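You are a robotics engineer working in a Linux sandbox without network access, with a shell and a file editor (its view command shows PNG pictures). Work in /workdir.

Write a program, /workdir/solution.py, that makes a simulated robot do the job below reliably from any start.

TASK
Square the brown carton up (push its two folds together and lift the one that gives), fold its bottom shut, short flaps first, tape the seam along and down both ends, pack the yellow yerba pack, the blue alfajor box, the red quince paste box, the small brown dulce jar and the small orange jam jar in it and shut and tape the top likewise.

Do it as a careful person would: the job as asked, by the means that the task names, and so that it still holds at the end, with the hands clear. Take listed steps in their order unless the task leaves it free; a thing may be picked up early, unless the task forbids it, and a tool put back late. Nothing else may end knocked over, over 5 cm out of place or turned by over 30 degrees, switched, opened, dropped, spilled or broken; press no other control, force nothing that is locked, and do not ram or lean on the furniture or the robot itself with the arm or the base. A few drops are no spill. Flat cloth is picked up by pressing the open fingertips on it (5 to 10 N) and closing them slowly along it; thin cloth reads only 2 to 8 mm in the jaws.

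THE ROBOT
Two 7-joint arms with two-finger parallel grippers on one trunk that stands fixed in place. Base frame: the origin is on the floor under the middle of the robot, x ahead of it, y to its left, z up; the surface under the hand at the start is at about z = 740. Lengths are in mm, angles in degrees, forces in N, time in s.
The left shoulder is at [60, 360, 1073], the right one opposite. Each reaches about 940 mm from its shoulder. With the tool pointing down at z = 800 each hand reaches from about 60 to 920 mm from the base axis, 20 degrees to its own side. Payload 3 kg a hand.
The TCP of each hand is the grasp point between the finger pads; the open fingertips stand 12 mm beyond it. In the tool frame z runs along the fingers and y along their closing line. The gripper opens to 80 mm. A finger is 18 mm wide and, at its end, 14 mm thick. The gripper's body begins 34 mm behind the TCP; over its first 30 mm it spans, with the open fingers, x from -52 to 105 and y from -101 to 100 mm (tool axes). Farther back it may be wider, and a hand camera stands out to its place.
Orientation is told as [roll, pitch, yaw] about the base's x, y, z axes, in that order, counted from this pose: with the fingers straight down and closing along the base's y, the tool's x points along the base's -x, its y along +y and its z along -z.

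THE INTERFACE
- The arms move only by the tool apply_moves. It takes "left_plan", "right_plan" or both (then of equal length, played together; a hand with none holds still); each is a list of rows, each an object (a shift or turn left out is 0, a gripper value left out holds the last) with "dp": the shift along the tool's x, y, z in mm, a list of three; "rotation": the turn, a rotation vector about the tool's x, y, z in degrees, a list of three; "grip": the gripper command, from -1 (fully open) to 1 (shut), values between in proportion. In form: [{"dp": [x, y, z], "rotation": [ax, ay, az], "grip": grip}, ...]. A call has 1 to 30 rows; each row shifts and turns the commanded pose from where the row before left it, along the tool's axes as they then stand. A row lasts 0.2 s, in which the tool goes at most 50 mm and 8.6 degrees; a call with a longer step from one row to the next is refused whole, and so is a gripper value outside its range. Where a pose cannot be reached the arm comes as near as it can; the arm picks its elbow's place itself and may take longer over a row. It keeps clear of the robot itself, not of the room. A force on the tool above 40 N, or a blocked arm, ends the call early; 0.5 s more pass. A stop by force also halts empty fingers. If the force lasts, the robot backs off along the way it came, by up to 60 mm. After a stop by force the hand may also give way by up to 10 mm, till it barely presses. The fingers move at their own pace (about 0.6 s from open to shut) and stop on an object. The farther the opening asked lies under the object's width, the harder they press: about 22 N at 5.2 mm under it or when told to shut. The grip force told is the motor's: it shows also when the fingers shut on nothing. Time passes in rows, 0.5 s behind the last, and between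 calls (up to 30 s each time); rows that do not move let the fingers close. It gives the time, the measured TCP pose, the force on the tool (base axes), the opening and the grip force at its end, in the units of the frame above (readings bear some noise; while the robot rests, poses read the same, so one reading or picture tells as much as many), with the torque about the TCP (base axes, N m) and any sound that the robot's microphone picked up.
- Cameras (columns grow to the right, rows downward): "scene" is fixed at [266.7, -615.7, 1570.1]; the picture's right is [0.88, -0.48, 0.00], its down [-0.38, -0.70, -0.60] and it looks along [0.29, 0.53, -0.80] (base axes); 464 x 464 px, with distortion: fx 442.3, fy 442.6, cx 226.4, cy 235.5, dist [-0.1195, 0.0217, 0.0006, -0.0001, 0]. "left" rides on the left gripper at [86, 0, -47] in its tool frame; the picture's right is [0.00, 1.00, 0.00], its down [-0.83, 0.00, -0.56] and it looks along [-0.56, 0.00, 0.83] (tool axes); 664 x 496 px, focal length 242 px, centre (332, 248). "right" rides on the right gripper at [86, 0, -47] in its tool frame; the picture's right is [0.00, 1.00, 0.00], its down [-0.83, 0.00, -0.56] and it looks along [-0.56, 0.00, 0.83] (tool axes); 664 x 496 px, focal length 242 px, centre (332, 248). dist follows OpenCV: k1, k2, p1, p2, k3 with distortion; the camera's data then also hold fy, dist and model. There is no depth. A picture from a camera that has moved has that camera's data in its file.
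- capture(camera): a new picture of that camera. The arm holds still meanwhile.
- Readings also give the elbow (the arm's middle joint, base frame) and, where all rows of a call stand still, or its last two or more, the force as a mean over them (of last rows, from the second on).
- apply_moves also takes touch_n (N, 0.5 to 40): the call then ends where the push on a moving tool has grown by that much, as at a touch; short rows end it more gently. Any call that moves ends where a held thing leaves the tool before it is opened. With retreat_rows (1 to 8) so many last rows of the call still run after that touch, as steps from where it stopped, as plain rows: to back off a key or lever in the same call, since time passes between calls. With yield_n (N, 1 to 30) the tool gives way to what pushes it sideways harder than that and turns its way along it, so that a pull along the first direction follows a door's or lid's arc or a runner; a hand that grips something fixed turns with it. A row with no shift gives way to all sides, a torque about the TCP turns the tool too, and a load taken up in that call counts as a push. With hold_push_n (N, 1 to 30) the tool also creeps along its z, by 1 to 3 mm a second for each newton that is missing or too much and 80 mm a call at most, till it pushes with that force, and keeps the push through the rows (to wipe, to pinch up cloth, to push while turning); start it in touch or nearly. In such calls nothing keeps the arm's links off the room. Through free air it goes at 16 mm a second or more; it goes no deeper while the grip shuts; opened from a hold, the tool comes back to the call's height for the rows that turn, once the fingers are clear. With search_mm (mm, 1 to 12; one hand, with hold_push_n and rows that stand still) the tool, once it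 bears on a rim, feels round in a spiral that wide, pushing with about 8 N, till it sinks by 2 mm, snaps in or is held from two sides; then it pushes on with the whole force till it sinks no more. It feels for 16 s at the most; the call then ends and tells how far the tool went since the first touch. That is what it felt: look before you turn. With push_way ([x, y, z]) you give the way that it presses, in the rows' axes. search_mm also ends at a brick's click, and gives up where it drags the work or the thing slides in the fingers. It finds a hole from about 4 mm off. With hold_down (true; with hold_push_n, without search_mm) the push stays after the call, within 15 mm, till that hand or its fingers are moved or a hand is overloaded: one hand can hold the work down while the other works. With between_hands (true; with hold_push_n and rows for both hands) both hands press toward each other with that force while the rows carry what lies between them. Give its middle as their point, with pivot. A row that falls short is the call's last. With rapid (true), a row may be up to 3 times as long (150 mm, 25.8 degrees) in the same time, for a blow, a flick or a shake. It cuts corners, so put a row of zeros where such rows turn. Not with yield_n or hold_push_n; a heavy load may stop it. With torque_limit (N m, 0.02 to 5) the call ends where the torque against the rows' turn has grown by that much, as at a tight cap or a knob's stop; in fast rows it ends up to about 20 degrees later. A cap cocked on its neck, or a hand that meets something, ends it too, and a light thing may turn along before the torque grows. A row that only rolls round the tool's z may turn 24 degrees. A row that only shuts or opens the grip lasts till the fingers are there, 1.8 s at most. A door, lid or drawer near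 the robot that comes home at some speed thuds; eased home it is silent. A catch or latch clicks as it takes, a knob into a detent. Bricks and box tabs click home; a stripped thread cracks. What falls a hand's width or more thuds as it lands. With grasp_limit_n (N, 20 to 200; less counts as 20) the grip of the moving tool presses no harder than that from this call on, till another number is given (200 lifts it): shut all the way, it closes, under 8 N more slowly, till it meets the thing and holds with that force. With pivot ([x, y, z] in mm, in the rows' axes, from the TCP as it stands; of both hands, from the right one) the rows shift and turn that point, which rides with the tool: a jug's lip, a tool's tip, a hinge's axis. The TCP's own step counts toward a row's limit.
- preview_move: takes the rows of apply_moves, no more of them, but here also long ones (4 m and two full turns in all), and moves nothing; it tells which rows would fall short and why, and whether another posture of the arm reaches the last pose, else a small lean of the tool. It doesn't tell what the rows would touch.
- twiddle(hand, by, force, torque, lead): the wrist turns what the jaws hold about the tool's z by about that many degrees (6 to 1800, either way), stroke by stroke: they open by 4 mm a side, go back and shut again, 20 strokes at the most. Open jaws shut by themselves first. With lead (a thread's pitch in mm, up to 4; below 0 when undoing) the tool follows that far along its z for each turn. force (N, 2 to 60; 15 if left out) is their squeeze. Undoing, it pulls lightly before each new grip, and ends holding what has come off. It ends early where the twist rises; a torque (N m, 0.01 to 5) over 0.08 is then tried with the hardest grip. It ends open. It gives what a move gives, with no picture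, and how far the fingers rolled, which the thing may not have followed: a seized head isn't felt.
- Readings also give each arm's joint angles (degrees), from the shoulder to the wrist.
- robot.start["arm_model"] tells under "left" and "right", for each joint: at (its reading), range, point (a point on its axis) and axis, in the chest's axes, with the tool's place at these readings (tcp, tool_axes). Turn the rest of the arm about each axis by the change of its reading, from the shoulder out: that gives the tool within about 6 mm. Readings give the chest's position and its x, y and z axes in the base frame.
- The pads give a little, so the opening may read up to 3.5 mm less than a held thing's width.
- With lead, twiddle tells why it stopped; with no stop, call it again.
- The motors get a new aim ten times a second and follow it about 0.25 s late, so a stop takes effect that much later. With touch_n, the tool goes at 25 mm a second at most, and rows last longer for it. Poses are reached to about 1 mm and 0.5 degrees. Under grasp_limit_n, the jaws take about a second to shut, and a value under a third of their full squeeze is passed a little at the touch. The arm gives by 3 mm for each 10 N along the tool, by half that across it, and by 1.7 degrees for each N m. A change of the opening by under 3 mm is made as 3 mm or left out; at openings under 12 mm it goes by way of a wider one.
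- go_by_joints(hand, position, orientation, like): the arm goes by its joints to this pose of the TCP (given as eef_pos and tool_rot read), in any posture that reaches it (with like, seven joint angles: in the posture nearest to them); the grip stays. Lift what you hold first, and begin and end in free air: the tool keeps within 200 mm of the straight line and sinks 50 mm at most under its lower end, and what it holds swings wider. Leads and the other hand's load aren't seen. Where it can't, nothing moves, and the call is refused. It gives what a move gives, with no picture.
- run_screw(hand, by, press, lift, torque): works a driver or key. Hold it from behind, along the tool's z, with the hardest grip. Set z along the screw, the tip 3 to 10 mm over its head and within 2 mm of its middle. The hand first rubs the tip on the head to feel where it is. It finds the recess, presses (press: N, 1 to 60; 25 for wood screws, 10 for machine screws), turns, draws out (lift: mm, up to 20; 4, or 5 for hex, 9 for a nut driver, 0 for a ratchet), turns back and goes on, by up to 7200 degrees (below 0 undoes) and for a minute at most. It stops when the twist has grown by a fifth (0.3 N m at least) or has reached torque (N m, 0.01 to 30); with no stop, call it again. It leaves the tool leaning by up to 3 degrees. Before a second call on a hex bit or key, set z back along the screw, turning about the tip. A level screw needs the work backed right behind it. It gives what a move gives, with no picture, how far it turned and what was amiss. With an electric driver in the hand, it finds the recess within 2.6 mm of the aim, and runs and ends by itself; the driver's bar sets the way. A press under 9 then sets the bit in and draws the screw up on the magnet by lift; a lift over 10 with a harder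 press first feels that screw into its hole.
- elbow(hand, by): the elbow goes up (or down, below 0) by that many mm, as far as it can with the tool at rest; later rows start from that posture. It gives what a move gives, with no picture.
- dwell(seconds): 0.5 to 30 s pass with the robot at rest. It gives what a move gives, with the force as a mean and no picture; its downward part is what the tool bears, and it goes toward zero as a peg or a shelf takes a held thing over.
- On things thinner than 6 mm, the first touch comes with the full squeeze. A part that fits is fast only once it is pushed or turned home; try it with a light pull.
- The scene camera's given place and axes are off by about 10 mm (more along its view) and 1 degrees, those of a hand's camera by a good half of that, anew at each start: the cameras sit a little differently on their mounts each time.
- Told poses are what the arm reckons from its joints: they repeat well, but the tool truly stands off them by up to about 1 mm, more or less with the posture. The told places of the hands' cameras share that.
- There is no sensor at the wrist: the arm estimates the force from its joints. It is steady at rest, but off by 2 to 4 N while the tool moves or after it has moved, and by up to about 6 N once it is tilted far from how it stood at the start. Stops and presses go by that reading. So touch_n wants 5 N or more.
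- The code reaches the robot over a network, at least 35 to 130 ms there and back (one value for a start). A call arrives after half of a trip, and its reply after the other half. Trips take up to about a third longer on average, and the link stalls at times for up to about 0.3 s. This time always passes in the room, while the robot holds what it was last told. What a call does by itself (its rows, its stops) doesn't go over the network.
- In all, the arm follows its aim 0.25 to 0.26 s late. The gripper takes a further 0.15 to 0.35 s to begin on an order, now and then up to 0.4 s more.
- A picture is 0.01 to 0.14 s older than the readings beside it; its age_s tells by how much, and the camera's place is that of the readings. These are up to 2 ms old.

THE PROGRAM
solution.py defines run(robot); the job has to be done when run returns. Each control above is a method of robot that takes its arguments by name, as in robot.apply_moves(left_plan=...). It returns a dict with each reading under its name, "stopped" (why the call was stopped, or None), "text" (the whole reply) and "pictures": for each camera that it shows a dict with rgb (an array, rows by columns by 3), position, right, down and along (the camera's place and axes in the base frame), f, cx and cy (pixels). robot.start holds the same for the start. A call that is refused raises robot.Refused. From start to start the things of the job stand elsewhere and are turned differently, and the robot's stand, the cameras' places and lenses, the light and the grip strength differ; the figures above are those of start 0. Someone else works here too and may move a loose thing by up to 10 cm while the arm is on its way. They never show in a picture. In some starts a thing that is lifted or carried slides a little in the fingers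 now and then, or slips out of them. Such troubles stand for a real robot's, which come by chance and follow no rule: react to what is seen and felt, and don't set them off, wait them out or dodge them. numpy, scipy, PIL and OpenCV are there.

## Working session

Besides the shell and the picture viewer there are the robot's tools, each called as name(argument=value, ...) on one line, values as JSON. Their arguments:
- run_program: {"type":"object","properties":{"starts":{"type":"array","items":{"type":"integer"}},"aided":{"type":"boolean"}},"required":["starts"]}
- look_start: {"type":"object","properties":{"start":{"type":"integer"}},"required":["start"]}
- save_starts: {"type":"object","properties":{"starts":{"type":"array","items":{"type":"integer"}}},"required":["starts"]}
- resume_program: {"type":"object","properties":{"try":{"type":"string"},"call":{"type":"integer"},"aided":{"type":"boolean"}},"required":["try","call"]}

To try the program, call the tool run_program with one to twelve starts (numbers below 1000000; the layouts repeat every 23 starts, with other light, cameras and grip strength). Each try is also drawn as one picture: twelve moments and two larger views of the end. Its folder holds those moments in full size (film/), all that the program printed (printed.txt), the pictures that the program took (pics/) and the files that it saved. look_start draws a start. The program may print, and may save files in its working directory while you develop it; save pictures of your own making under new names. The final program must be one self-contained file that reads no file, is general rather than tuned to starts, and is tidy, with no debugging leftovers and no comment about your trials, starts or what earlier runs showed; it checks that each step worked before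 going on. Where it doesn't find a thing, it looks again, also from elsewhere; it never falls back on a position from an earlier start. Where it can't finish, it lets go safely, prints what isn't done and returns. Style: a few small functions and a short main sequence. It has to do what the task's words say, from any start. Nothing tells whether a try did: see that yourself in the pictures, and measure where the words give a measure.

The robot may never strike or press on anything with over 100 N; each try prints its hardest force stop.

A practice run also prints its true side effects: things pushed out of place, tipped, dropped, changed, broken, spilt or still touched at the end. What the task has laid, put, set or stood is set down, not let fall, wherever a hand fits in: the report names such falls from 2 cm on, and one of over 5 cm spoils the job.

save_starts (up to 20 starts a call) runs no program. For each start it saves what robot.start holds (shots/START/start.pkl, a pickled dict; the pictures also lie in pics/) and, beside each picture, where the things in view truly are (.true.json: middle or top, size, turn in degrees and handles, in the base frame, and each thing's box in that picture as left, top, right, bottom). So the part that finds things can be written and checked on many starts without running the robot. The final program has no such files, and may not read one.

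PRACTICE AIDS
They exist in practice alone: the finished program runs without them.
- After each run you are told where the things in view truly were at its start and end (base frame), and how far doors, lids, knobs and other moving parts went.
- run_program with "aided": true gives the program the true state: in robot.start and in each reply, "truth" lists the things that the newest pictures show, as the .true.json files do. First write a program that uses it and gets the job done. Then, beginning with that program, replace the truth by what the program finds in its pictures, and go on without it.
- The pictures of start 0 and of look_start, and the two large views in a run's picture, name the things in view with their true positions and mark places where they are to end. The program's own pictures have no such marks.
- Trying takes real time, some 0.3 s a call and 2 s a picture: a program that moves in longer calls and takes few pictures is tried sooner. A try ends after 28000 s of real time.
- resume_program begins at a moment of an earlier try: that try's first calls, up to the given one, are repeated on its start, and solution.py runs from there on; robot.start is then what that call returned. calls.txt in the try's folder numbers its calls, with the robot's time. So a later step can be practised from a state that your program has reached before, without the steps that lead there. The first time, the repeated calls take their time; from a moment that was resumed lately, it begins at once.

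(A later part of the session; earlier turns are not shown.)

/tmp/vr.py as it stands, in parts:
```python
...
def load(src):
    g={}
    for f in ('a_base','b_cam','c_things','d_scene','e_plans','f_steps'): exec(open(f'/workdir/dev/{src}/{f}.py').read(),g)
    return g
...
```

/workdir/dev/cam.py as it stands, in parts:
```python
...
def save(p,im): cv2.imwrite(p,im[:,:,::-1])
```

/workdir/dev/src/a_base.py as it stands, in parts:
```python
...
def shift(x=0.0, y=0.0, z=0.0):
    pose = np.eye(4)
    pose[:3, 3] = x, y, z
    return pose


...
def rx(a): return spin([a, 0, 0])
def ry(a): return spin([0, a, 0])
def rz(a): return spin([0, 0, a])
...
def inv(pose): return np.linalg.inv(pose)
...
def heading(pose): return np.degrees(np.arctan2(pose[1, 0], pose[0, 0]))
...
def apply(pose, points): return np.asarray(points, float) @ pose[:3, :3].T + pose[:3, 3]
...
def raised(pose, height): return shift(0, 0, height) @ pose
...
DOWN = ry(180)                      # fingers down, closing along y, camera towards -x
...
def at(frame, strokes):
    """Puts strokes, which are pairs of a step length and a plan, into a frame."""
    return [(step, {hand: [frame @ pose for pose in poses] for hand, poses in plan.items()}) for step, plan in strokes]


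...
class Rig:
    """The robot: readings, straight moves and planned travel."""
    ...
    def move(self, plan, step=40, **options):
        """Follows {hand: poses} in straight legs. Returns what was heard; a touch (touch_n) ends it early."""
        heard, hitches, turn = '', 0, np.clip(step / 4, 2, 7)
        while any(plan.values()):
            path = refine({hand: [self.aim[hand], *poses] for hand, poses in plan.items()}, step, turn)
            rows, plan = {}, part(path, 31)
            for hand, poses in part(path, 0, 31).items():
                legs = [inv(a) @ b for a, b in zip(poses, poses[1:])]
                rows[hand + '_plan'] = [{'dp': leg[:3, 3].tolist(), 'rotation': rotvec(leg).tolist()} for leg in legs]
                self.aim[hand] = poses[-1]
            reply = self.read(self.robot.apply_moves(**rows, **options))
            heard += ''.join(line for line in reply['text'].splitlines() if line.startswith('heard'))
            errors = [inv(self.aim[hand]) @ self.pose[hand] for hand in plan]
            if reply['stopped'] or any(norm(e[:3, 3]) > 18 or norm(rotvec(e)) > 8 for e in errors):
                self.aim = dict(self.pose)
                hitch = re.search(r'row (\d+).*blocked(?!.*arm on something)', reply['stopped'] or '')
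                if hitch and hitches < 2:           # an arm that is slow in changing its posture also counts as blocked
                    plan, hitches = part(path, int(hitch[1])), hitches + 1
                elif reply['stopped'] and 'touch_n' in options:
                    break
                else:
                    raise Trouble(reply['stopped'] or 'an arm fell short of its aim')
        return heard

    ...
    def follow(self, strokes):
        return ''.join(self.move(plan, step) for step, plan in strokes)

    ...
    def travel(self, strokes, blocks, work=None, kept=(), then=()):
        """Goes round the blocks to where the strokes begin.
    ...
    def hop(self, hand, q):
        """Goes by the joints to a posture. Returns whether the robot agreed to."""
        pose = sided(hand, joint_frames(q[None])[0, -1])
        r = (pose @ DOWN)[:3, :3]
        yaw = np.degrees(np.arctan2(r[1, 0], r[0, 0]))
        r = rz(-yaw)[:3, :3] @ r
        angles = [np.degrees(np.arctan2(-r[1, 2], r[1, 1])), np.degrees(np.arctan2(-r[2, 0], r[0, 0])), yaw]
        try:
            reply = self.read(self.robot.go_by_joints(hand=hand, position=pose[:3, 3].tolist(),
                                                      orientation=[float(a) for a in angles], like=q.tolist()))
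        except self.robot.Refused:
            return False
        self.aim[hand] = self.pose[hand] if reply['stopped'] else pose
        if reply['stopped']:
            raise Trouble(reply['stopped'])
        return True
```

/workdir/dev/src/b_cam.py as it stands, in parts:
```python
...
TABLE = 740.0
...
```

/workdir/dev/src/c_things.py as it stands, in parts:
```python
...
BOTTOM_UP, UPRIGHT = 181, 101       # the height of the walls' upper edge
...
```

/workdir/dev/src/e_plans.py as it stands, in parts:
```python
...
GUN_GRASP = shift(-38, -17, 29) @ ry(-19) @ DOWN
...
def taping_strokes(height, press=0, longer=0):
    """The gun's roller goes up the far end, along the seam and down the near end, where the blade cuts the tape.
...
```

```bash
cd /workdir/dev; grep -n "^def pick_up" -A42 src/f_steps.py; grep -n "^def put_back" -A25 src/f_steps.py; grep -l "no tape holds" ../runs/*/printed.txt
```

```text
171:def pick_up(scene, thing, hand, poses, width, body, limit):
172-    """Follows the poses, and shuts the fingers on the thing at the last but one."""
173-    rig, (grasp, lift) = scene.rig, inv(thing.pose) @ poses[-2:]
174-    rig.feel({hand: poses[:-1]}, 8)
175-    rig.grip([hand], 0, limit)
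176-    require(-6 < rig.opening[hand] - width < 13, f'the fingers have missed the {thing.name}')
177-    scene.held[hand], rig.load[hand] = (thing, [grasp, lift], rig.opening[hand]), [swept([inv(grasp)], body)]
178-    thing.home, thing.on_table = thing.pose if thing.home is None else thing.home, False
179-    rig.move({hand: [raised(poses[-2], 10), poses[-1]]}, 20)
180-
181-
182-def release(scene, hand):
183-    rig = scene.rig
184-    rig.grip([hand], rig.opening[hand] + (10 if hand == 'left' else 35))
185-    scene.held.pop(hand)[0].left_at, rig.load[hand] = rig.pose[hand], ()
186-
187-
188-def put_back(scene, hand):
189-    """Sets the held thing down at its home."""
190-    rig, (thing, poses, width) = scene.rig, scene.held[hand]
191-    *way, grasp = thing.home @ poses[::-1]
192-    rig.travel([(20, {hand: [*way, grasp]})], scene.blocks())
193-    rig.move({hand: way[1:]}, 8)
194-    rig.feel({hand: [raised(grasp, 22)]}, 8)
195-    rig.move({hand: [raised(grasp, -8)]}, 4, touch_n=6)
196-    rig.grip([hand], rig.opening[hand] + 10)
197-    rig.grip([hand], 0, 20)                     # straightens what has twisted in the fingers
198-    require(rig.opening[hand] > width - 6, f'the {thing.name} is not back in its place')
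199-    release(scene, hand)
200-    thing.pose, thing.home, thing.on_table = thing.home, None, True
201-    rig.move({hand: [raised(grasp, 55), way[-1]]}, 25)
202-
203-
204-def draw_gun_in(scene, gun, home):
205-    """Drags the gun towards its home, where the way is free."""
206-    def merit(way):
207-        body = swept([blend(start, way @ start, f) for f in (0.5, 1)], GUN_BALLS)
208-        return 5 * min(least_gap(body, scene.blocks(gun, table=False)), 10) - norm((way @ start - home)[:2, 3])
209-
210-    rig, start = scene.rig, gun.boxes()[0][0]
211-    way = max((shift(far * cos(a), far * sin(a)) for a in range(0, 360, 15) for far in (80, 160)), key=merit)
212-    strokes = easiest(scene, [drawing_strokes(start, way, lean, yaw) for lean in (0, 16, 28) for yaw in (0, 180)], gun)
213-    scene.approach(strokes, 20, gun)
188:def put_back(scene, hand):
189-    """Sets the held thing down at its home."""
190-    rig, (thing, poses, width) = scene.rig, scene.held[hand]
191-    *way, grasp = thing.home @ poses[::-1]
192-    rig.travel([(20, {hand: [*way, grasp]})], scene.blocks())
193-    rig.move({hand: way[1:]}, 8)
194-    rig.feel({hand: [raised(grasp, 22)]}, 8)
195-    rig.move({hand: [raised(grasp, -8)]}, 4, touch_n=6)
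196-    rig.grip([hand], rig.opening[hand] + 10)
197-    rig.grip([hand], 0, 20)                     # straightens what has twisted in the fingers
198-    require(rig.opening[hand] > width - 6, f'the {thing.name} is not back in its place')
199-    release(scene, hand)
200-    thing.pose, thing.home, thing.on_table = thing.home, None, True
201-    rig.move({hand: [raised(grasp, 55), way[-1]]}, 25)
202-
203-
204-def draw_gun_in(scene, gun, home):
205-    """Drags the gun towards its home, where the way is free."""
206-    def merit(way):
207-        body = swept([blend(start, way @ start, f) for f in (0.5, 1)], GUN_BALLS)
208-        return 5 * min(least_gap(body, scene.blocks(gun, table=False)), 10) - norm((way @ start - home)[:2, 3])
209-
210-    rig, start = scene.rig, gun.boxes()[0][0]
211-    way = max((shift(far * cos(a), far * sin(a)) for a in range(0, 360, 15) for far in (80, 160)), key=merit)
212-    strokes = easiest(scene, [drawing_strokes(start, way, lean, yaw) for lean in (0, 16, 28) for yaw in (0, 180)], gun)
213-    scene.approach(strokes, 20, gun)
../runs/088_start56/printed.txt
../runs/094_start1030/printed.txt
../runs/119_start6008/printed.txt
```

```bash
cd /workdir/dev; grep -n "^def succeeds" -B1 -A70 src/f_steps.py; d=/workdir/runs/119_start6008; awk 'NR>=222 && NR<=286' $d/calls.txt | tr '\n' ';' | sed 's/apply_moves/a/g; s/go_by_joints/J/g'; echo; ls -la ../runs/094_start1030 ../runs/088_start56; grep -n "RETRY" -B45 ../runs/094_start1030/log.txt | cut -c1-170 | grep -v "go_by" | head -70
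```

```text
573-
574:def succeeds(scene, name, step, *details):
575-    """Tries a step up to seven times; after a failure the hands let go and the carton is looked at anew."""
576-    for attempt in range(7):
577-        try:
578-            if attempt:
579-                let_go(scene)
580-            if attempt and scene.carton.on_table:
581-                scene.expect()
582-            step(scene, *details)
583-            return True
584-        except (Trouble, scene.rig.robot.Refused) as trouble:
585-            print(f'Trying to {name}: {trouble}.')
586-    return False
587-
588-
589-def run(robot):
590-    scene = Scene(Rig(robot))
591-    for k, step in enumerate(STEPS):
592-        if not succeeds(scene, *step):
593-            succeeds(scene, 'let go', let_go)
594-            print('Not done:', ', '.join(name for name, *_ in STEPS[k:]))
595-            return
596-    print('The carton is packed and taped.')
222 347.3 s J;223 349.4 s J;224 351.4 s J;225 352.2 s a;226 352.2 s capture;227 352.3 s capture;228 353.8 s a;229 355.5 s J;230 356.9 s J;231 358.4 s J;232 359.1 s a;233 359.2 s capture;234 365.3 s a;235 367.1 s a;236 369.1 s a;237 369.9 s a;238 374.1 s a;239 375.8 s J;240 377.2 s J;241 378.7 s J;242 380.1 s J;243 381.4 s J;244 382.8 s J;245 383.5 s a;246 383.6 s capture;247 383.6 s capture;248 385.7 s a;249 387.9 s a;250 391.2 s a;251 394.2 s a;252 396.4 s a;253 399.6 s a;254 401.9 s a;255 403.9 s a;256 404.9 s a;257 407.4 s a;258 411.2 s a;259 417.8 s a;260 419.1 s a;261 422.5 s a;262 423.9 s a;263 427.4 s a;264 429.8 s a;265 433.8 s a;266 436.9 s a;267 438.9 s a;268 445.1 s a;269 449.9 s a;270 452.0 s a;271 453.2 s a;272 454.3 s a;273 455.5 s a;274 457.6 s a;275 458.8 s a;276 460.3 s J;277 461.8 s J;278 463.2 s J;279 464.9 s J;280 466.3 s J;281 468.0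 s J;282 469.4 s J;283 470.9 s J;284 471.6 s a;285 471.7 s capture;286 471.8 s capture;
../runs/088_start56:
total 2120
drwxr-xr-x   4 agent agent    4096 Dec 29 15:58 .
drwxr-xr-x 371 agent agent   12288 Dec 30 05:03 ..
-rw-r--r--   1 agent agent   25189 Jan  1  1970 calls.txt
drwxr-xr-x   2 agent agent    4096 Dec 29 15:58 film
-rw-r--r--   1 agent agent 1216895 Jan  1  1970 film.png
-rw-r--r--   1 agent agent   67100 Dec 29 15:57 log.txt
-rw-r--r--   1 agent agent       3 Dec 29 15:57 npics.txt
drwxr-xr-x   2 agent agent   16384 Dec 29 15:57 pics
-rw-r--r--   1 agent agent     406 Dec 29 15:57 printed.txt
-rw-r--r--   1 agent agent  638407 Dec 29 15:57 records.pkl
-rw-r--r--   1 agent agent   88452 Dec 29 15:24 solution.py
-rw-r--r--   1 agent agent    1134 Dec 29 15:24 state0.pkl
-rw-r--r--   1 agent agent    2834 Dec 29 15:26 state1.pkl
-rw-r--r--   1 agent agent    2888 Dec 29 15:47 state10.pkl
-rw-r--r--   1 agent agent    2888 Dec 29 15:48 state11.pkl
-rw-r--r--   1 agent agent    2887 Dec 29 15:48 state12.pkl
-rw-r--r--   1 agent agent    2886 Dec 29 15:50 state13.pkl
-rw-r--r--   1 agent agent    2885 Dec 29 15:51 state14.pkl
-rw-r--r--   1 agent agent    2884 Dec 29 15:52 state15.pkl
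-rw-r--r--   1 agent agent    2883 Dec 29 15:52 state16.pkl
-rw-r--r--   1 agent agent    2883 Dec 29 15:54 state17.pkl
-rw-r--r--   1 agent agent    2834 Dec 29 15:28 state2.pkl
-rw-r--r--   1 agent agent    2887 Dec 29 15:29 state3.pkl
-rw-r--r--   1 agent agent    2870 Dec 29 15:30 state4.pkl
-rw-r--r--   1 agent agent    2887 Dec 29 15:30 state5.pkl
-rw-r--r--   1 agent agent    2887 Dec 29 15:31 state6.pkl
-rw-r--r--   1 agent agent    2888 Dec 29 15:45 state7.pkl
-rw-r--r--   1 agent agent    2888 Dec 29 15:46 state8.pkl
-rw-r--r--   1 agent agent    2888 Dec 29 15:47 state9.pkl

../runs/094_start1030:
total 1388
drwxr-xr-x   4 agent agent    4096 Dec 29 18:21 .
drwxr-xr-x 371 agent agent   12288 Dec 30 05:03 ..
-rw-r--r--   1 agent agent   18917 Jan  1  1970 calls.txt
drwxr-xr-x   2 agent agent    4096 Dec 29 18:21 film
-rw-r--r--   1 agent agent 1275470 Jan  1  1970 film.png
drwxr-xr-x   2 agent agent   12288 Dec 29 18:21 pics
-rw-r--r--   1 agent agent     250 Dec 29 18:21 printed.txt
-rw-r--r--   1 agent agent   84283 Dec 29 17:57 solution.pygrep: ../runs/094_start1030/log.txt: No such file or directory
```

```bash
cd /workdir/dev; grep -n "^STEPS" -A16 src/f_steps.py; grep -n "    def move" -A52 src/a_base.py; grep -n "    def follow" -A8 src/a_base.py; grep -n "^BOTTOM_UP\|BOTTOM_UP *[,=]" src/*.py | head -3
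cat src/a_base.py src/b_cam.py src/c_things.py src/d_scene.py src/e_plans.py src/f_steps.py > /tmp/probe.py
cat >> /tmp/probe.py <<'E'


def run(robot):
    np.set_printoptions(suppress=True, precision=1, linewidth=200)
    rig = Rig(robot); h = BOTTOM_UP
    pose = rig.pose['left'] @ inv(shift(-80, 0, h + 7.75) @ DOWN)
    pose = shift(*pose[:2, 3], TABLE) @ rz(heading(pose))
    print('pose', pose[:3, 3], heading(pose), 'grip', rig.reply['right_grip_force'], rig.reply['right_opening'])
    def show(tag):
        rep = robot.capture(camera='right'); T = {t['name']: t for t in rep['truth']}
        T.update({t['name']: t for t in robot.capture(camera='left')['truth']})
        G = inv(rig.pose['right'] @ inv(GUN_GRASP)); t = T['red tape gun']
        print(tag, 'F', pose[:3, :3].T @ np.array(rig.reply['right_wrist_force']), 'L', pose[:3, :3].T @ np.array(rig.reply['left_wrist_force']), 'gun', apply(G, t['centre']) - [0, 0, 29], apply(G, t['handles'][0]) - [-93, -17, 29],
              {n[13:]: apply(inv(pose), t['centre']) for n, t in T.items() if n.endswith('wall')}, [l for l in rig.reply['text'].splitlines() if l.startswith('heard')])
    press = max(30 - rig.reply['right_grip_force'], 0) / 2
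    from_roller = rx(90) @ shift(-141.5, 50.5, -29) @ GUN_GRASP
    gun = lambda x, z: {'right': [pose @ shift(x, 0, h + 3.75 + z) @ ry(90) @ from_roller]}
    print('press', press); show('start')
    rig.move(gun(150, 40), 20); rig.move(gun(150, -42), 20); show('low')
    for x, z in ((134, -42), (126 - press, -42), (124 - press, -33), (122 - press, -24), (120 - press, -15), (118 - press, -6)):
        rig.move(gun(x, z), 6); show((x, z))
E
cp /tmp/probe.py /workdir/solution.py
```

```text
549:STEPS = [('look round', Scene.survey), ('square the carton', square), ('stand it bottom up', stand_up),
550-         ('fold the short bottom flaps', fold_bottom_ends), ('slide it round', slide, BOTTOM_UP),
551-         ('fold the long bottom flaps', fold_bottom_sides), ('tape the bottom', tape, BOTTOM_UP),
552-         ('set it straight', shift_for_flip), ('turn it upright', flip),
553-         ('slide it into reach', slide, UPRIGHT), ('open the top', spread),
554-         *((f'pack the {name}', pack, name) for name in GOODS), ('shut the top', fold_top),
555-         ('tape the top', tape, UPRIGHT)]
556-
557-
558-def let_go(scene):
559-    """Puts back what the hands still hold, and takes them up from the work."""
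560-    rig = scene.rig
561-    rig.rest(1)
562-    for hand in HANDS:
563-        if hand in scene.held and rig.opening[hand] < scene.held[hand][2] - 6:
564-            release(scene, hand)
565-        if hand not in scene.held:
309:    def move(self, plan, step=40, **options):
310-        """Follows {hand: poses} in straight legs. Returns what was heard; a touch (touch_n) ends it early."""
311-        heard, hitches, turn = '', 0, np.clip(step / 4, 2, 7)
312-        while any(plan.values()):
313-            path = refine({hand: [self.aim[hand], *poses] for hand, poses in plan.items()}, step, turn)
314-            rows, plan = {}, part(path, 31)
315-            for hand, poses in part(path, 0, 31).items():
316-                legs = [inv(a) @ b for a, b in zip(poses, poses[1:])]
317-                rows[hand + '_plan'] = [{'dp': leg[:3, 3].tolist(), 'rotation': rotvec(leg).tolist()} for leg in legs]
318-                self.aim[hand] = poses[-1]
319-            reply = self.read(self.robot.apply_moves(**rows, **options))
320-            heard += ''.join(line for line in reply['text'].splitlines() if line.startswith('heard'))
321-            errors = [inv(self.aim[hand]) @ self.pose[hand] for hand in plan]
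322-            if reply['stopped'] or any(norm(e[:3, 3]) > 18 or norm(rotvec(e)) > 8 for e in errors):
323-                self.aim = dict(self.pose)
324-                hitch = re.search(r'row (\d+).*blocked(?!.*arm on something)', reply['stopped'] or '')
325-                if hitch and hitches < 2:           # an arm that is slow in changing its posture also counts as blocked
326-                    plan, hitches = part(path, int(hitch[1])), hitches + 1
327-                elif reply['stopped'] and 'touch_n' in options:
328-                    break
329-                else:
330-                    raise Trouble(reply['stopped'] or 'an arm fell short of its aim')
331-        return heard
332-
333-    def feel(self, plan, step, force=10):
334-        """Moves gently, where nothing should be met."""
335-        self.move(plan, step, touch_n=force)
336-        require(not self.reply['stopped'], self.reply['stopped'])
337-
338-    def follow(self, strokes):
339-        return ''.join(self.move(plan, step) for step, plan in strokes)
340-
341-    def nudge(self, hand, offset, step=40):
342-        """Shifts a hand along the base's axes, as far as its arm reaches."""
343-        try:
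344-            self.move({hand: [shift(*offset) @ self.pose[hand]]}, step)
345-        except Trouble:
346-            require(not self.reply['stopped'], self.reply['stopped'])
347-
348-    def grip(self, hands, opening, limit=200):
349-        rows = {hand + '_plan': [{'grip': float(np.clip(1 - opening / 40, -1, 1))}] for hand in hands}
350-        self.read(self.robot.apply_moves(**rows, grasp_limit_n=limit))
351-
352-    def rest(self, seconds):
353-        self.read(self.robot.dwell(seconds=seconds))
354-
355-    def gaps(self, hand, q, blocks=()):
356-        """The least gaps to the obstacles and to the other arm, for rows of joint angles."""
357-        other = other_hand(hand)
358-        centres, radii = balls(hand, q, self.load[hand])
359-        between = ball_gaps(centres, radii, *balls(other, self.q[other], self.load[other]))
360-        around = clearance(centres[:, ELBOW:], radii[ELBOW:], [*blocks, *BODY])
361-        return np.minimum(around, shoulder_gap(centres, radii) + 15), between.min((1, 2))
338:    def follow(self, strokes):
339-        return ''.join(self.move(plan, step) for step, plan in strokes)
340-
341-    def nudge(self, hand, offset, step=40):
342-        """Shifts a hand along the base's axes, as far as its arm reaches."""
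343-        try:
344-            self.move({hand: [shift(*offset) @ self.pose[hand]]}, step)
345-        except Trouble:
346-            require(not self.reply['stopped'], self.reply['stopped'])
src/c_things.py:10:BOTTOM_UP, UPRIGHT = 181, 101       # the height of the walls' upper edge
src/e_plans.py:123:    way = [end_push(*station, BOTTOM_UP, -10, 180, 0) for station in stations]
src/e_plans.py:131:    way = [side_push(r, a, BOTTOM_UP, 30) for r, a in ((60, -30), (55, 0), (55, 30), (52, 60), (48, 80), (48, 91))]
```

resume_program(try="119_start6008", call=250, aided=true)

```text
start 6008: the program ran to its end; ended at 402 s after 24 calls; force stops 0; side effects: encomienda back bottom is still touched; encomienda front bottom is still touched; parcel gun is still touched; picture: runs/120_start6008/film.png
truly, at the start (base frame, mm): brown carton middle [598.0, -124.0, 742.0], turned -78.0 degrees; yellow yerba pack middle [677.0, 216.0, 775.0], turned -106.0 degrees; brown carton inside top [555.0, -134.0, 823.0], turned -78.0 degrees; blue alfajor box middle [766.0, 191.0, 771.0], turned -106.0 degrees; red quince paste box middle [547.0, 252.0, 767.0], turned -106.0 degrees; small brown dulce jar middle [619.0, 286.0, 779.0], turned -106.0 degrees; small orange jam jar middle [591.0, 186.0, 779.0], turned -106.0 degrees; green parts tray middle [664.0, 219.0, 746.0], turned -106.0 degrees; brown carton back wall middle [632.0, -281.0, 751.0], turned to 178.0 degrees (shut 90.0, open 0.0); brown carton back top flap middle [721.0, -262.0, 751.0], turned to 0.0 degrees (shut 90.0, open 0.0); brown carton back bottom flap middle [542.0, -300.0, 751.0], turned to 0.0 degrees (shut 90.0, open 0.0); brown carton left wall middle [590.0, -85.0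, 748.0], turned to 2.0 degrees (shut 90.0, open 0.0); brown carton front top flap middle [688.0, -105.0, 742.0], turned to 0.0 degrees (shut 90.0, open 0.0); brown carton front bottom flap middle [509.0, -143.0, 742.0], turned to 0.0 degrees (shut 90.0, open 0.0); brown carton left top flap middle [676.0, -67.0, 748.0], turned to 0.0 degrees (shut 90.0, open 0.0); brown carton left bottom flap middle [505.0, -103.0, 748.0], turned to 0.0 degrees (shut 90.0, open 0.0)
truly, at the end (base frame, mm): brown carton middle [547.0, -121.0, 872.0], turned -156.0 degrees; yellow yerba pack middle [677.0, 216.0, 775.0], turned -106.0 degrees; brown carton inside top [580.0, -196.0, 916.0], turned -156.0 degrees; blue alfajor box middle [766.0, 191.0, 771.0], turned -106.0 degrees; red quince paste box middle [547.0, 252.0, 767.0], turned -106.0 degrees; small brown dulce jar middle [619.0, 286.0, 779.0], turned -106.0 degrees; small orange jam jar middle [591.0, 186.0, 779.0], turned -106.0 degrees; brown carton right bottom flap middle [504.0, -232.0, 918.0], turned to 89.9 degrees (shut 90.0, open 0.0); red tape gun middle [737.0, -134.0, 1061.0], turned 10.0 degrees; brown carton right wall middle [466.0, -247.0, 871.0], turned to 87.6 degrees (shut 90.0, open 0.0); brown carton back bottom flap middle [591.0, -237.0, 923.0], turned to 88.9 degrees (shut 90.0, open 0.0); brown carton front bottom flap middle [564.0, -159.0, 923.0], turned to 89.9 degrees (shut 90.0, open 0.0); brown carton back wall middle [607.0, -274.0, 872.0], turned to 92.4 degrees (shut 90.0, open 0.0); brown carton right top flap middle [466.0, -246.0, 784.0], turned to -0.0 degrees (shut 90.0, open 0.0); brown carton left bottom flap middle [651.0, -163.0, 919.0], turned to 90.4 degrees (shut 90.0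, open 0.0); brown carton front top flap middle [548.0, -122.0, 780.0], turned to 1.1 degrees (shut 90.0, open 0.0)
truly, parts that move: brown carton back wall turns from 90 (shut) to 0 (open) degrees: 178 at the start, 46 to 178 on the way, 92.4 at the end; brown carton back top flap turns from 90 (shut) to 0 (open) degrees: 0 at the start, -0.4 to 0.9 on the way, 0.7 at the end; brown carton back bottom flap turns from 90 (shut) to 0 (open) degrees: 0 at the start, 0 to 88.9 on the way, 88.9 at the end; brown carton left wall turns from 90 (shut) to 0 (open) degrees: 2 at the start, 2 to 134 on the way, 87.6 at the end; brown carton front top flap turns from 90 (shut) to 0 (open) degrees: 0 at the start, 0 to 1.7 on the way, 1.1 at the end; brown carton front bottom flap turns from 90 (shut) to 0 (open) degrees: 0 at the start, 0 to 89.9 on the way, 89.9 at the end; brown carton left top flap turns from 90 (shut) to 0 (open) degrees: 0 at the start, 0 to 0 on the way, 0 at the end; brown carton left bottom flap turns from 90 (shut) to 0 (open) degrees: 0 at the start, 0 to 164.8 on the way, 90.4 at the end
pose [ 580.7 -200.7  740. ] 23.1 grip 21.1 22.1
press 4.449999999999999
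start F [-0.7  0.3 -5.5] L [-1.  -1.3 12.4] gun [ 1.7  0.5 -0.3] [ 0.7  0.6 -1.1] {'back wall': array([ -3.7, -78.1, 131. ]), 'right wall': array([-123.7,    2.4,  131. ])} []
low F [ 0.3 -0.4 -3.1] L [-0.9 -0.6 12.4] gun [ 1.  -0.3  0. ] [ 1.   0.2 -1.5] {'right wall': array([-123.3,    3.3,  131. ]), 'back wall': array([ -3.3, -77.2, 131. ])} []
(134, -42) F [ 2.   0.4 -4.9] L [-0.6 -0.4 12.2] gun [ 1.5  1.  -0.7] [ 0.5  0.2 -1.7] {'right wall': array([-123.3,    3.3,  131. ]), 'back wall': array([ -3.3, -77.2, 131. ])} []
(121.55, -42) F [ 4.5  0.4 -4. ] L [-1.1 -0.1 12.5] gun [ 1.1  1.8 -0.6] [ 1.5 -1.4 -1.3] {'right wall': array([-123.7,    2.4,  131. ]), 'back wall': array([ -3.7, -78.1, 132. ])} []
(119.55, -33) F [ 3.9  0.1 -4.6] L [-1.7  0.1 12.7] gun [ 0.6  2.6 -0.4] [ 1.  -2.4 -1.8] {'right wall': array([-123.7,    2.4,  131. ]), 'back wall': array([ -3.7, -78.1, 132. ])} []
(117.55, -24) F [ 4.1 -0.6 -3.2] L [-1.2 -0.3 12. ] gun [ 0.8  2.4 -0.3] [ 1.2 -2.7 -1.7] {'right wall': array([-123.7,    2.4,  131. ]), 'back wall': array([ -3.7, -78.1, 132. ])} ['heard: rip']
(115.55, -15) F [ 4.4  0.1 -3.8] L [-1.6 -0.1 12.1] gun [ 0.5  3.3 -0.2] [ 1.9 -3.6 -2.4] {'right wall': array([-123.7,    2.4,  131. ]), 'back wall': array([ -3.7, -78.1, 132. ])} []
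(113.55, -6) F [ 4.5  0.7 -5.1] L [-2.3  0.1 12.6] gun [ 1.2  3.  -0.9] [ 1.6 -4.2 -2.1] {'right wall': array([-123.7,    2.4,  131. ]), 'back wall': array([ -4.6, -77.7, 132. ])} ['heard: rip']
```

```bash
cp /workdir/dev/solution_119.py /workdir/solution.py
```

```text
(no output)
```

```bash
cd /workdir/dev; md5sum /workdir/solution.py solution_119.py; grep -h "^G " ../runs/*/log.txt | awk '{print $NF}' | awk '{printf "%d\n",$1}' | sort -n | uniq -c | tr '\n' ';'; echo; cat ../runs/119_start6008/pics/324_left.json | tr -d ' \n' | cut -c1-500; echo
cat > pr.sh <<'E'
#!/bin/bash
cd /workdir/dev
cat src/a_base.py src/b_cam.py src/c_things.py src/d_scene.py src/e_plans.py src/f_steps.py > /workdir/solution.py
python3 - "$1" >> /workdir/solution.py <<'P'
import json, sys
j = json.load(open('/workdir/runs/119_start6008/pics/324_left.json'))
print(f'''
VARIANT = {sys.argv[1]!r}
CAM = {[j[k] for k in ('position', 'right', 'down', 'along')]!r}
def run(robot):
    np.set_printoptions(suppress=True, precision=1, linewidth=200)
    rig = Rig(robot); h = BOTTOM_UP
    pose = rig.pose['left'] @ inv(shift(-80, 0, h + 7.75) @ DOWN)
    pose = shift(*pose[:2, 3], TABLE) @ rz(heading(pose))
    pic = robot.capture(camera='left')['pictures']['left']
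    def frame(p, r, d, a):
        m = np.eye(4); m[:3, :3] = np.array([r, d, a]).T; m[:3, 3] = p; return m
    mount = inv(rig.pose['left']) @ frame(*[pic[k] for k in ('position', 'right', 'down', 'along')])
    press = max(30 - rig.reply['right_grip_force'], 0) / 2
    from_roller = rx(90) @ shift(-141.5, 50.5, -29) @ GUN_GRASP
    gun = lambda *st: {{'right': [pose @ shift(x, 0, h + 3.75 + z) @ ry(90) @ from_roller for x, z in st]}}
    strokes = at(pose, taping_strokes(h))
    rig.follow(strokes[3:4])
    for step, st in eval(VARIANT):
        print(st, rig.move(gun(*st), step), pose[:3, :3].T @ np.array(rig.reply['right_wrist_force']))
    print(rig.follow(strokes[5:6]))
    rig.move(strokes[6][1], strokes[6][0], touch_n=7)
    longer = rig.pose['right'][2, 3] - strokes[6][1]['right'][0][2, 3] - 9.5
    rig.follow(at(pose, taping_strokes(h, press, longer))[7:])
    goal = frame(*CAM) @ inv(mount)
    rig.move({{'left': [raised(rig.pose['left'], 30), shift(0, 150, 30) @ rig.pose['left']]}}, 30)
    rig.travel([(20, {{'left': [goal]}})], [])
    robot.capture(camera='left')
''')
P
E
chmod +x pr.sh; ./pr.sh "[(6, [(126-press,-42),(118-press,-6)])]"; grep -n "    def travel" -A14 src/a_base.py
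```

```text
90267869017a06343d5e6024ba2f8c74  /workdir/solution.py
90267869017a06343d5e6024ba2f8c74  solution_119.py
     14 0;     11 19;     25 20;     25 21;     25 22;     23 23;     27 24;     35 25;     19 26;     11 27;     24 28;     25 29;     10 30;     10 31;     14 32;     31 33;     18 34;     22 35;     22 36;     26 37;     23 38;     25 39;     29 40;     48 41;     31 42;     27 43;     38 44;     22 45;
{"position":[690.8,106.8,1082.0],"right":[0.9393,-0.3433,0.0028],"down":[-0.2252,-0.6101,0.7597],"along":[-0.259,-0.7141,-0.6503],"f":241.5,"cx":332.0,"cy":248.0,"age_s":0.107}

424:    def travel(self, strokes, blocks, work=None, kept=(), then=()):
425-        """Goes round the blocks to where the strokes begin.
426-
427-        The postures suit the strokes, the blocks at work and, if they can, the strokes that are to follow then.
428-        """
429-        work, plan = blocks if work is None else work, joined(strokes)
430-        there = [hand for hand in plan
431-                 if hand in kept or (self.load[hand] and self.go_straight(hand, strokes, blocks, work))]
432-        for kept, wanted, enough in ((there, then, 3), (there, (), -8), (kept, (), -8)):
433-            margin, courses = best_courses([*strokes, *wanted], work, self.q, kept)
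434-            if margin > enough:
435-                break
436-        require(margin > -8, 'a place is out of reach')
437-        for hand, poses in timeline(strokes).items():
438-            if other_hand(hand) not in plan:
```

resume_program(try="119_start6008", call=250)

```text
start 6008: the program ran to its end; ended at 446 s after 25 calls; force stops 0; side effects: parcel gun is still touched; picture: runs/121_start6008/film.png
truly, at the start (base frame, mm): brown carton middle [598.0, -124.0, 742.0], turned -78.0 degrees; yellow yerba pack middle [677.0, 216.0, 775.0], turned -106.0 degrees; brown carton inside top [555.0, -134.0, 823.0], turned -78.0 degrees; blue alfajor box middle [766.0, 191.0, 771.0], turned -106.0 degrees; red quince paste box middle [547.0, 252.0, 767.0], turned -106.0 degrees; small brown dulce jar middle [619.0, 286.0, 779.0], turned -106.0 degrees; small orange jam jar middle [591.0, 186.0, 779.0], turned -106.0 degrees; green parts tray middle [664.0, 219.0, 746.0], turned -106.0 degrees; brown carton back wall middle [632.0, -281.0, 751.0], turned to 178.0 degrees (shut 90.0, open 0.0); brown carton back top flap middle [721.0, -262.0, 751.0], turned to 0.0 degrees (shut 90.0, open 0.0); brown carton back bottom flap middle [542.0, -300.0, 751.0], turned to 0.0 degrees (shut 90.0, open 0.0); brown carton left wall middle [590.0, -85.0, 748.0], turned to 2.0 degrees (shut 90.0, open 0.0); brown carton front top flap middle [688.0, -105.0, 742.0], turned to 0.0 degrees (shut 90.0, open 0.0); brown carton front bottom flap middle [509.0, -143.0, 742.0], turned to 0.0 degrees (shut 90.0, open 0.0); brown carton left top flap middle [676.0, -67.0, 748.0], turned to 0.0 degrees (shut 90.0, open 0.0); brown carton left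 bottom flap middle [505.0, -103.0, 748.0], turned to 0.0 degrees (shut 90.0, open 0.0)
truly, at the end (base frame, mm): brown carton middle [548.0, -122.0, 871.0], turned -156.0 degrees; yellow yerba pack middle [677.0, 216.0, 775.0], turned -106.0 degrees; brown carton inside top [581.0, -197.0, 916.0], turned -156.0 degrees; blue alfajor box middle [766.0, 191.0, 771.0], turned -106.0 degrees; small brown dulce jar middle [619.0, 286.0, 779.0], turned -106.0 degrees; red tape gun middle [366.0, -295.0, 1089.0], turned 20.0 degrees; brown carton left bottom flap middle [652.0, -164.0, 918.0], turned to 90.4 degrees (shut 90.0, open 0.0); brown carton front bottom flap middle [565.0, -159.0, 922.0], turned to 90.3 degrees (shut 90.0, open 0.0); brown carton left wall middle [690.0, -149.0, 871.0], turned to 87.6 degrees (shut 90.0, open 0.0); brown carton right bottom flap middle [505.0, -233.0, 918.0], turned to 90.2 degrees (shut 90.0, open 0.0); brown carton right wall middle [467.0, -248.0, 871.0], turned to 87.6 degrees (shut 90.0, open 0.0); brown carton back bottom flap middle [592.0, -237.0, 922.0], turned to 90.3 degrees (shut 90.0, open 0.0); brown carton left top flap middle [690.0, -149.0, 784.0], turned to 0.0 degrees (shut 90.0, open 0.0); brown carton front top flap middle [548.0, -122.0, 780.0], turned to 0.3 degrees (shut 90.0, open 0.0); brown carton back wall middle [608.0, -274.0, 871.0], turned to 92.4 degrees (shut 90.0, open 0.0); brown carton right top flap middle [467.0, -247.0, 784.0], turned to -0.0 degrees (shut 90.0, open 0.0)
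truly, parts that move: brown carton back wall turns from 90 (shut) to 0 (open) degrees: 178 at the start, 92.4 to 178 on the way, 92.4 at the end; brown carton back top flap turns from 90 (shut) to 0 (open) degrees: 0 at the start, 0 to 2.5 on the way, 1.7 at the end; brown carton back bottom flap turns from 90 (shut) to 0 (open) degrees: 0 at the start, 0 to 90.3 on the way, 90.3 at the end; brown carton left wall turns from 90 (shut) to 0 (open) degrees: 2 at the start, 2 to 87.6 on the way, 87.6 at the end; brown carton front top flap turns from 90 (shut) to 0 (open) degrees: 0 at the start, 0 to 0.3 on the way, 0.3 at the end; brown carton front bottom flap turns from 90 (shut) to 0 (open) degrees: 0 at the start, 0 to 90.3 on the way, 90.3 at the end; brown carton left top flap turns from 90 (shut) to 0 (open) degrees: 0 at the start, 0 to 0 on the way, 0 at the end; brown carton left bottom flap turns from 90 (shut) to 0 (open) degrees: 0 at the start, 0 to 90.4 on the way, 90.4 at the end
[(121.55, -42), (113.55, -6)]  [ 5.2  0.5 -4.9]
```

```bash
cd /workdir/dev; ./pr.sh "[(6, [(124-press,-42)]), (6, [(118-press,-6)])]"
```

```text
(no output)
```

resume_program(try="119_start6008", call=250)

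```text
start 6008: the program crashed; ended at 393 s after 2 calls; force stops 0; side effects: encomienda back bottom is still touched; encomienda front bottom is still touched; picture: runs/122_start6008/film.png
truly, at the start (base frame, mm): brown carton middle [598.0, -124.0, 742.0], turned -78.0 degrees; yellow yerba pack middle [677.0, 216.0, 775.0], turned -106.0 degrees; brown carton inside top [555.0, -134.0, 823.0], turned -78.0 degrees; blue alfajor box middle [766.0, 191.0, 771.0], turned -106.0 degrees; red quince paste box middle [547.0, 252.0, 767.0], turned -106.0 degrees; small brown dulce jar middle [619.0, 286.0, 779.0], turned -106.0 degrees; small orange jam jar middle [591.0, 186.0, 779.0], turned -106.0 degrees; green parts tray middle [664.0, 219.0, 746.0], turned -106.0 degrees; brown carton back wall middle [632.0, -281.0, 751.0], turned to 178.0 degrees (shut 90.0, open 0.0); brown carton back top flap middle [721.0, -262.0, 751.0], turned to 0.0 degrees (shut 90.0, open 0.0); brown carton back bottom flap middle [542.0, -300.0, 751.0], turned to 0.0 degrees (shut 90.0, open 0.0); brown carton left wall middle [590.0, -85.0, 748.0], turned to 2.0 degrees (shut 90.0, open 0.0); brown carton front top flap middle [688.0, -105.0, 742.0], turned to 0.0 degrees (shut 90.0, open 0.0); brown carton front bottom flap middle [509.0, -143.0, 742.0], turned to 0.0 degrees (shut 90.0, open 0.0); brown carton left top flap middle [676.0, -67.0, 748.0], turned to 0.0 degrees (shut 90.0, open 0.0); brown carton left bottom flap middle [505.0, -103.0, 748.0], turned to 0.0 degrees (shut 90.0, open 0.0)
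truly, at the end (base frame, mm): brown carton middle [548.0, -122.0, 871.0], turned -156.0 degrees; yellow yerba pack middle [677.0, 216.0, 775.0], turned -106.0 degrees; brown carton inside top [581.0, -197.0, 916.0], turned -156.0 degrees; blue alfajor box middle [766.0, 191.0, 771.0], turned -106.0 degrees; red quince paste box middle [547.0, 252.0, 767.0], turned -106.0 degrees; small brown dulce jar middle [619.0, 286.0, 779.0], turned -106.0 degrees; small orange jam jar middle [591.0, 186.0, 779.0], turned -106.0 degrees; brown carton right bottom flap middle [504.0, -232.0, 918.0], turned to 89.9 degrees (shut 90.0, open 0.0); brown carton right wall middle [466.0, -247.0, 871.0], turned to 87.6 degrees (shut 90.0, open 0.0); brown carton back bottom flap middle [591.0, -238.0, 929.0], turned to 80.0 degrees (shut 90.0, open 0.0); brown carton front bottom flap middle [564.0, -159.0, 927.0], turned to 82.5 degrees (shut 90.0, open 0.0); brown carton back wall middle [608.0, -274.0, 871.0], turned to 92.4 degrees (shut 90.0, open 0.0); brown carton left bottom flap middle [651.0, -164.0, 918.0], turned to 90.4 degrees (shut 90.0, open 0.0); brown carton right top flap middle [466.0, -247.0, 784.0], turned to 0.0 degrees (shut 90.0, open 0.0); brown carton front top flap middle [548.0, -122.0, 780.0], turned to 0.7 degrees (shut 90.0, open 0.0); brown carton left wall middle [689.0, -149.0, 871.0], turned to 87.6 degrees (shut 90.0, open 0.0)
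truly, parts that move: brown carton back wall turns from 90 (shut) to 0 (open) degrees: 178 at the start, 92.4 to 178 on the way, 92.4 at the end; brown carton back top flap turns from 90 (shut) to 0 (open) degrees: 0 at the start, 0 to 1.1 on the way, 1.1 at the end; brown carton back bottom flap turns from 90 (shut) to 0 (open) degrees: 0 at the start, 0 to 88.1 on the way, 80 at the end; brown carton left wall turns from 90 (shut) to 0 (open) degrees: 2 at the start, 2 to 87.6 on the way, 87.6 at the end; brown carton front top flap turns from 90 (shut) to 0 (open) degrees: 0 at the start, 0 to 0.7 on the way, 0.7 at the end; brown carton front bottom flap turns from 90 (shut) to 0 (open) degrees: 0 at the start, 0 to 89.2 on the way, 82.5 at the end; brown carton left top flap turns from 90 (shut) to 0 (open) degrees: 0 at the start, 0 to 0 on the way, 0 at the end; brown carton left bottom flap turns from 90 (shut) to 0 (open) degrees: 0 at the start, 0 to 90.4 on the way, 90.4 at the end
Traceback (most recent call last):
  File "solution.py", line 1865, in run
    rig.follow(strokes[3:4])
    ~~~~~~~~~~^^^^^^^^^^^^^^
  File "solution.py", line 339, in follow
    return ''.join(self.move(plan, step) for step, plan in strokes)
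           ~~~~~~~^^^^^^^^^^^^^^^^^^^^^^^^^^^^^^^^^^^^^^^^^^^^^^^^^
  File "solution.py", line 339, in <genexpr>
    return ''.join(self.move(plan, step) for step, plan in strokes)
                   ~~~~~~~~~^^^^^^^^^^^^
  File "solution.py", line 330, in move
    raise Trouble(reply['stopped'] or 'an arm fell short of its aim')
<run_path>.Trouble: stopped in row 4 (right hand): the held thing left the tool; the commanded pose is now the measured one
```

```bash
cp /workdir/dev/solution_119.py /workdir/solution.py; ls /workdir/runs/12[12]_start6008/pics
```

```text
/workdir/runs/121_start6008/pics:
289_left.json
289_left.png
315_left.json
315_left.png

/workdir/runs/122_start6008/pics:
289_left.json
289_left.png
```

```bash
cd /workdir/dev; ./pr.sh "[(6, [(124-press,-42)]), (6, [(118-press,-6)])]"
```

```text
(no output)
```

resume_program(try="119_start6008", call=250)

```text
start 6008: the program ran to its end; ended at 447 s after 26 calls; force stops 0; side effects: parcel gun is still touched; picture: runs/123_start6008/film.png
truly, at the start (base frame, mm): brown carton middle [598.0, -124.0, 742.0], turned -78.0 degrees; yellow yerba pack middle [677.0, 216.0, 775.0], turned -106.0 degrees; brown carton inside top [555.0, -134.0, 823.0], turned -78.0 degrees; blue alfajor box middle [766.0, 191.0, 771.0], turned -106.0 degrees; red quince paste box middle [547.0, 252.0, 767.0], turned -106.0 degrees; small brown dulce jar middle [619.0, 286.0, 779.0], turned -106.0 degrees; small orange jam jar middle [591.0, 186.0, 779.0], turned -106.0 degrees; green parts tray middle [664.0, 219.0, 746.0], turned -106.0 degrees; brown carton back wall middle [632.0, -281.0, 751.0], turned to 178.0 degrees (shut 90.0, open 0.0); brown carton back top flap middle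 [721.0, -262.0, 751.0], turned to 0.0 degrees (shut 90.0, open 0.0); brown carton back bottom flap middle [542.0, -300.0, 751.0], turned to 0.0 degrees (shut 90.0, open 0.0); brown carton left wall middle [590.0, -85.0, 748.0], turned to 2.0 degrees (shut 90.0, open 0.0); brown carton front top flap middle [688.0, -105.0, 742.0], turned to 0.0 degrees (shut 90.0, open 0.0); brown carton front bottom flap middle [509.0, -143.0, 742.0], turned to 0.0 degrees (shut 90.0, open 0.0); brown carton left top flap middle [676.0, -67.0, 748.0], turned to 0.0 degrees (shut 90.0, open 0.0); brown carton left bottom flap middle [505.0, -103.0, 748.0], turned to 0.0 degrees (shut 90.0, open 0.0)
truly, at the end (base frame, mm): brown carton middle [549.0, -123.0, 871.0], turned -156.0 degrees; yellow yerba pack middle [677.0, 216.0, 775.0], turned -106.0 degrees; brown carton inside top [582.0, -198.0, 916.0], turned -156.0 degrees; blue alfajor box middle [766.0, 191.0, 771.0], turned -106.0 degrees; small brown dulce jar middle [619.0, 286.0, 779.0], turned -106.0 degrees; red tape gun middle [367.0, -294.0, 1089.0], turned 21.0 degrees; brown carton left bottom flap middle [653.0, -165.0, 918.0], turned to 90.4 degrees (shut 90.0, open 0.0); brown carton front bottom flap middle [565.0, -160.0, 922.0], turned to 90.3 degrees (shut 90.0, open 0.0); brown carton left wall middle [690.0, -150.0, 871.0], turned to 87.6 degrees (shut 90.0, open 0.0); brown carton right bottom flap middle [505.0, -233.0, 918.0], turned to 90.1 degrees (shut 90.0, open 0.0); brown carton right wall middle [467.0, -248.0, 871.0], turned to 87.6 degrees (shut 90.0, open 0.0); brown carton back bottom flap middle [592.0, -238.0, 922.0], turned to 90.2 degrees (shut 90.0, open 0.0); brown carton left top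 flap middle [690.0, -150.0, 784.0], turned to 0.0 degrees (shut 90.0, open 0.0); brown carton front top flap middle [549.0, -123.0, 780.0], turned to -0.0 degrees (shut 90.0, open 0.0); brown carton back wall middle [609.0, -275.0, 871.0], turned to 92.4 degrees (shut 90.0, open 0.0); brown carton right top flap middle [467.0, -248.0, 784.0], turned to -0.0 degrees (shut 90.0, open 0.0)
truly, parts that move: brown carton back wall turns from 90 (shut) to 0 (open) degrees: 178 at the start, 92.4 to 178 on the way, 92.4 at the end; brown carton back top flap turns from 90 (shut) to 0 (open) degrees: 0 at the start, 0 to 2.1 on the way, 1.8 at the end; brown carton back bottom flap turns from 90 (shut) to 0 (open) degrees: 0 at the start, 0 to 90.3 on the way, 90.2 at the end; brown carton left wall turns from 90 (shut) to 0 (open) degrees: 2 at the start, 2 to 87.6 on the way, 87.6 at the end; brown carton front top flap turns from 90 (shut) to 0 (open) degrees: 0 at the start, -0.1 to 0.3 on the way, -0 at the end; brown carton front bottom flap turns from 90 (shut) to 0 (open) degrees: 0 at the start, 0 to 90.3 on the way, 90.3 at the end; brown carton left top flap turns from 90 (shut) to 0 (open) degrees: 0 at the start, 0 to 0 on the way, 0 at the end; brown carton left bottom flap turns from 90 (shut) to 0 (open) degrees: 0 at the start, 0 to 90.4 on the way, 90.4 at the end
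[(119.55, -42)] heard: rip [ 4.2  0.8 -5.2]
[(113.55, -6)] heard: rip [ 3.6 -0.  -5. ]
```

```bash
cp /workdir/dev/solution_119.py /workdir/solution.py; cd /workdir/runs; cat 121_start6008/printed.txt | cat -A | head; python3 - <<'E'
import glob
from PIL import Image
fs=[sorted(glob.glob(f'/workdir/runs/{n}_start6008/pics/*.png'))[-1] for n in (121,123)]
W=Image.new('RGB',(900,450))
for k,f in enumerate(fs): W.paste(Image.open(f).convert('RGB').crop((182,110,482,410)).resize((450,450)).rotate(180),(450*k,0))
W.save('/tmp/m.png')
E
```

```text
[(121.55, -42), (113.55, -6)]  [ 5.2  0.5 -4.9]$
$
```

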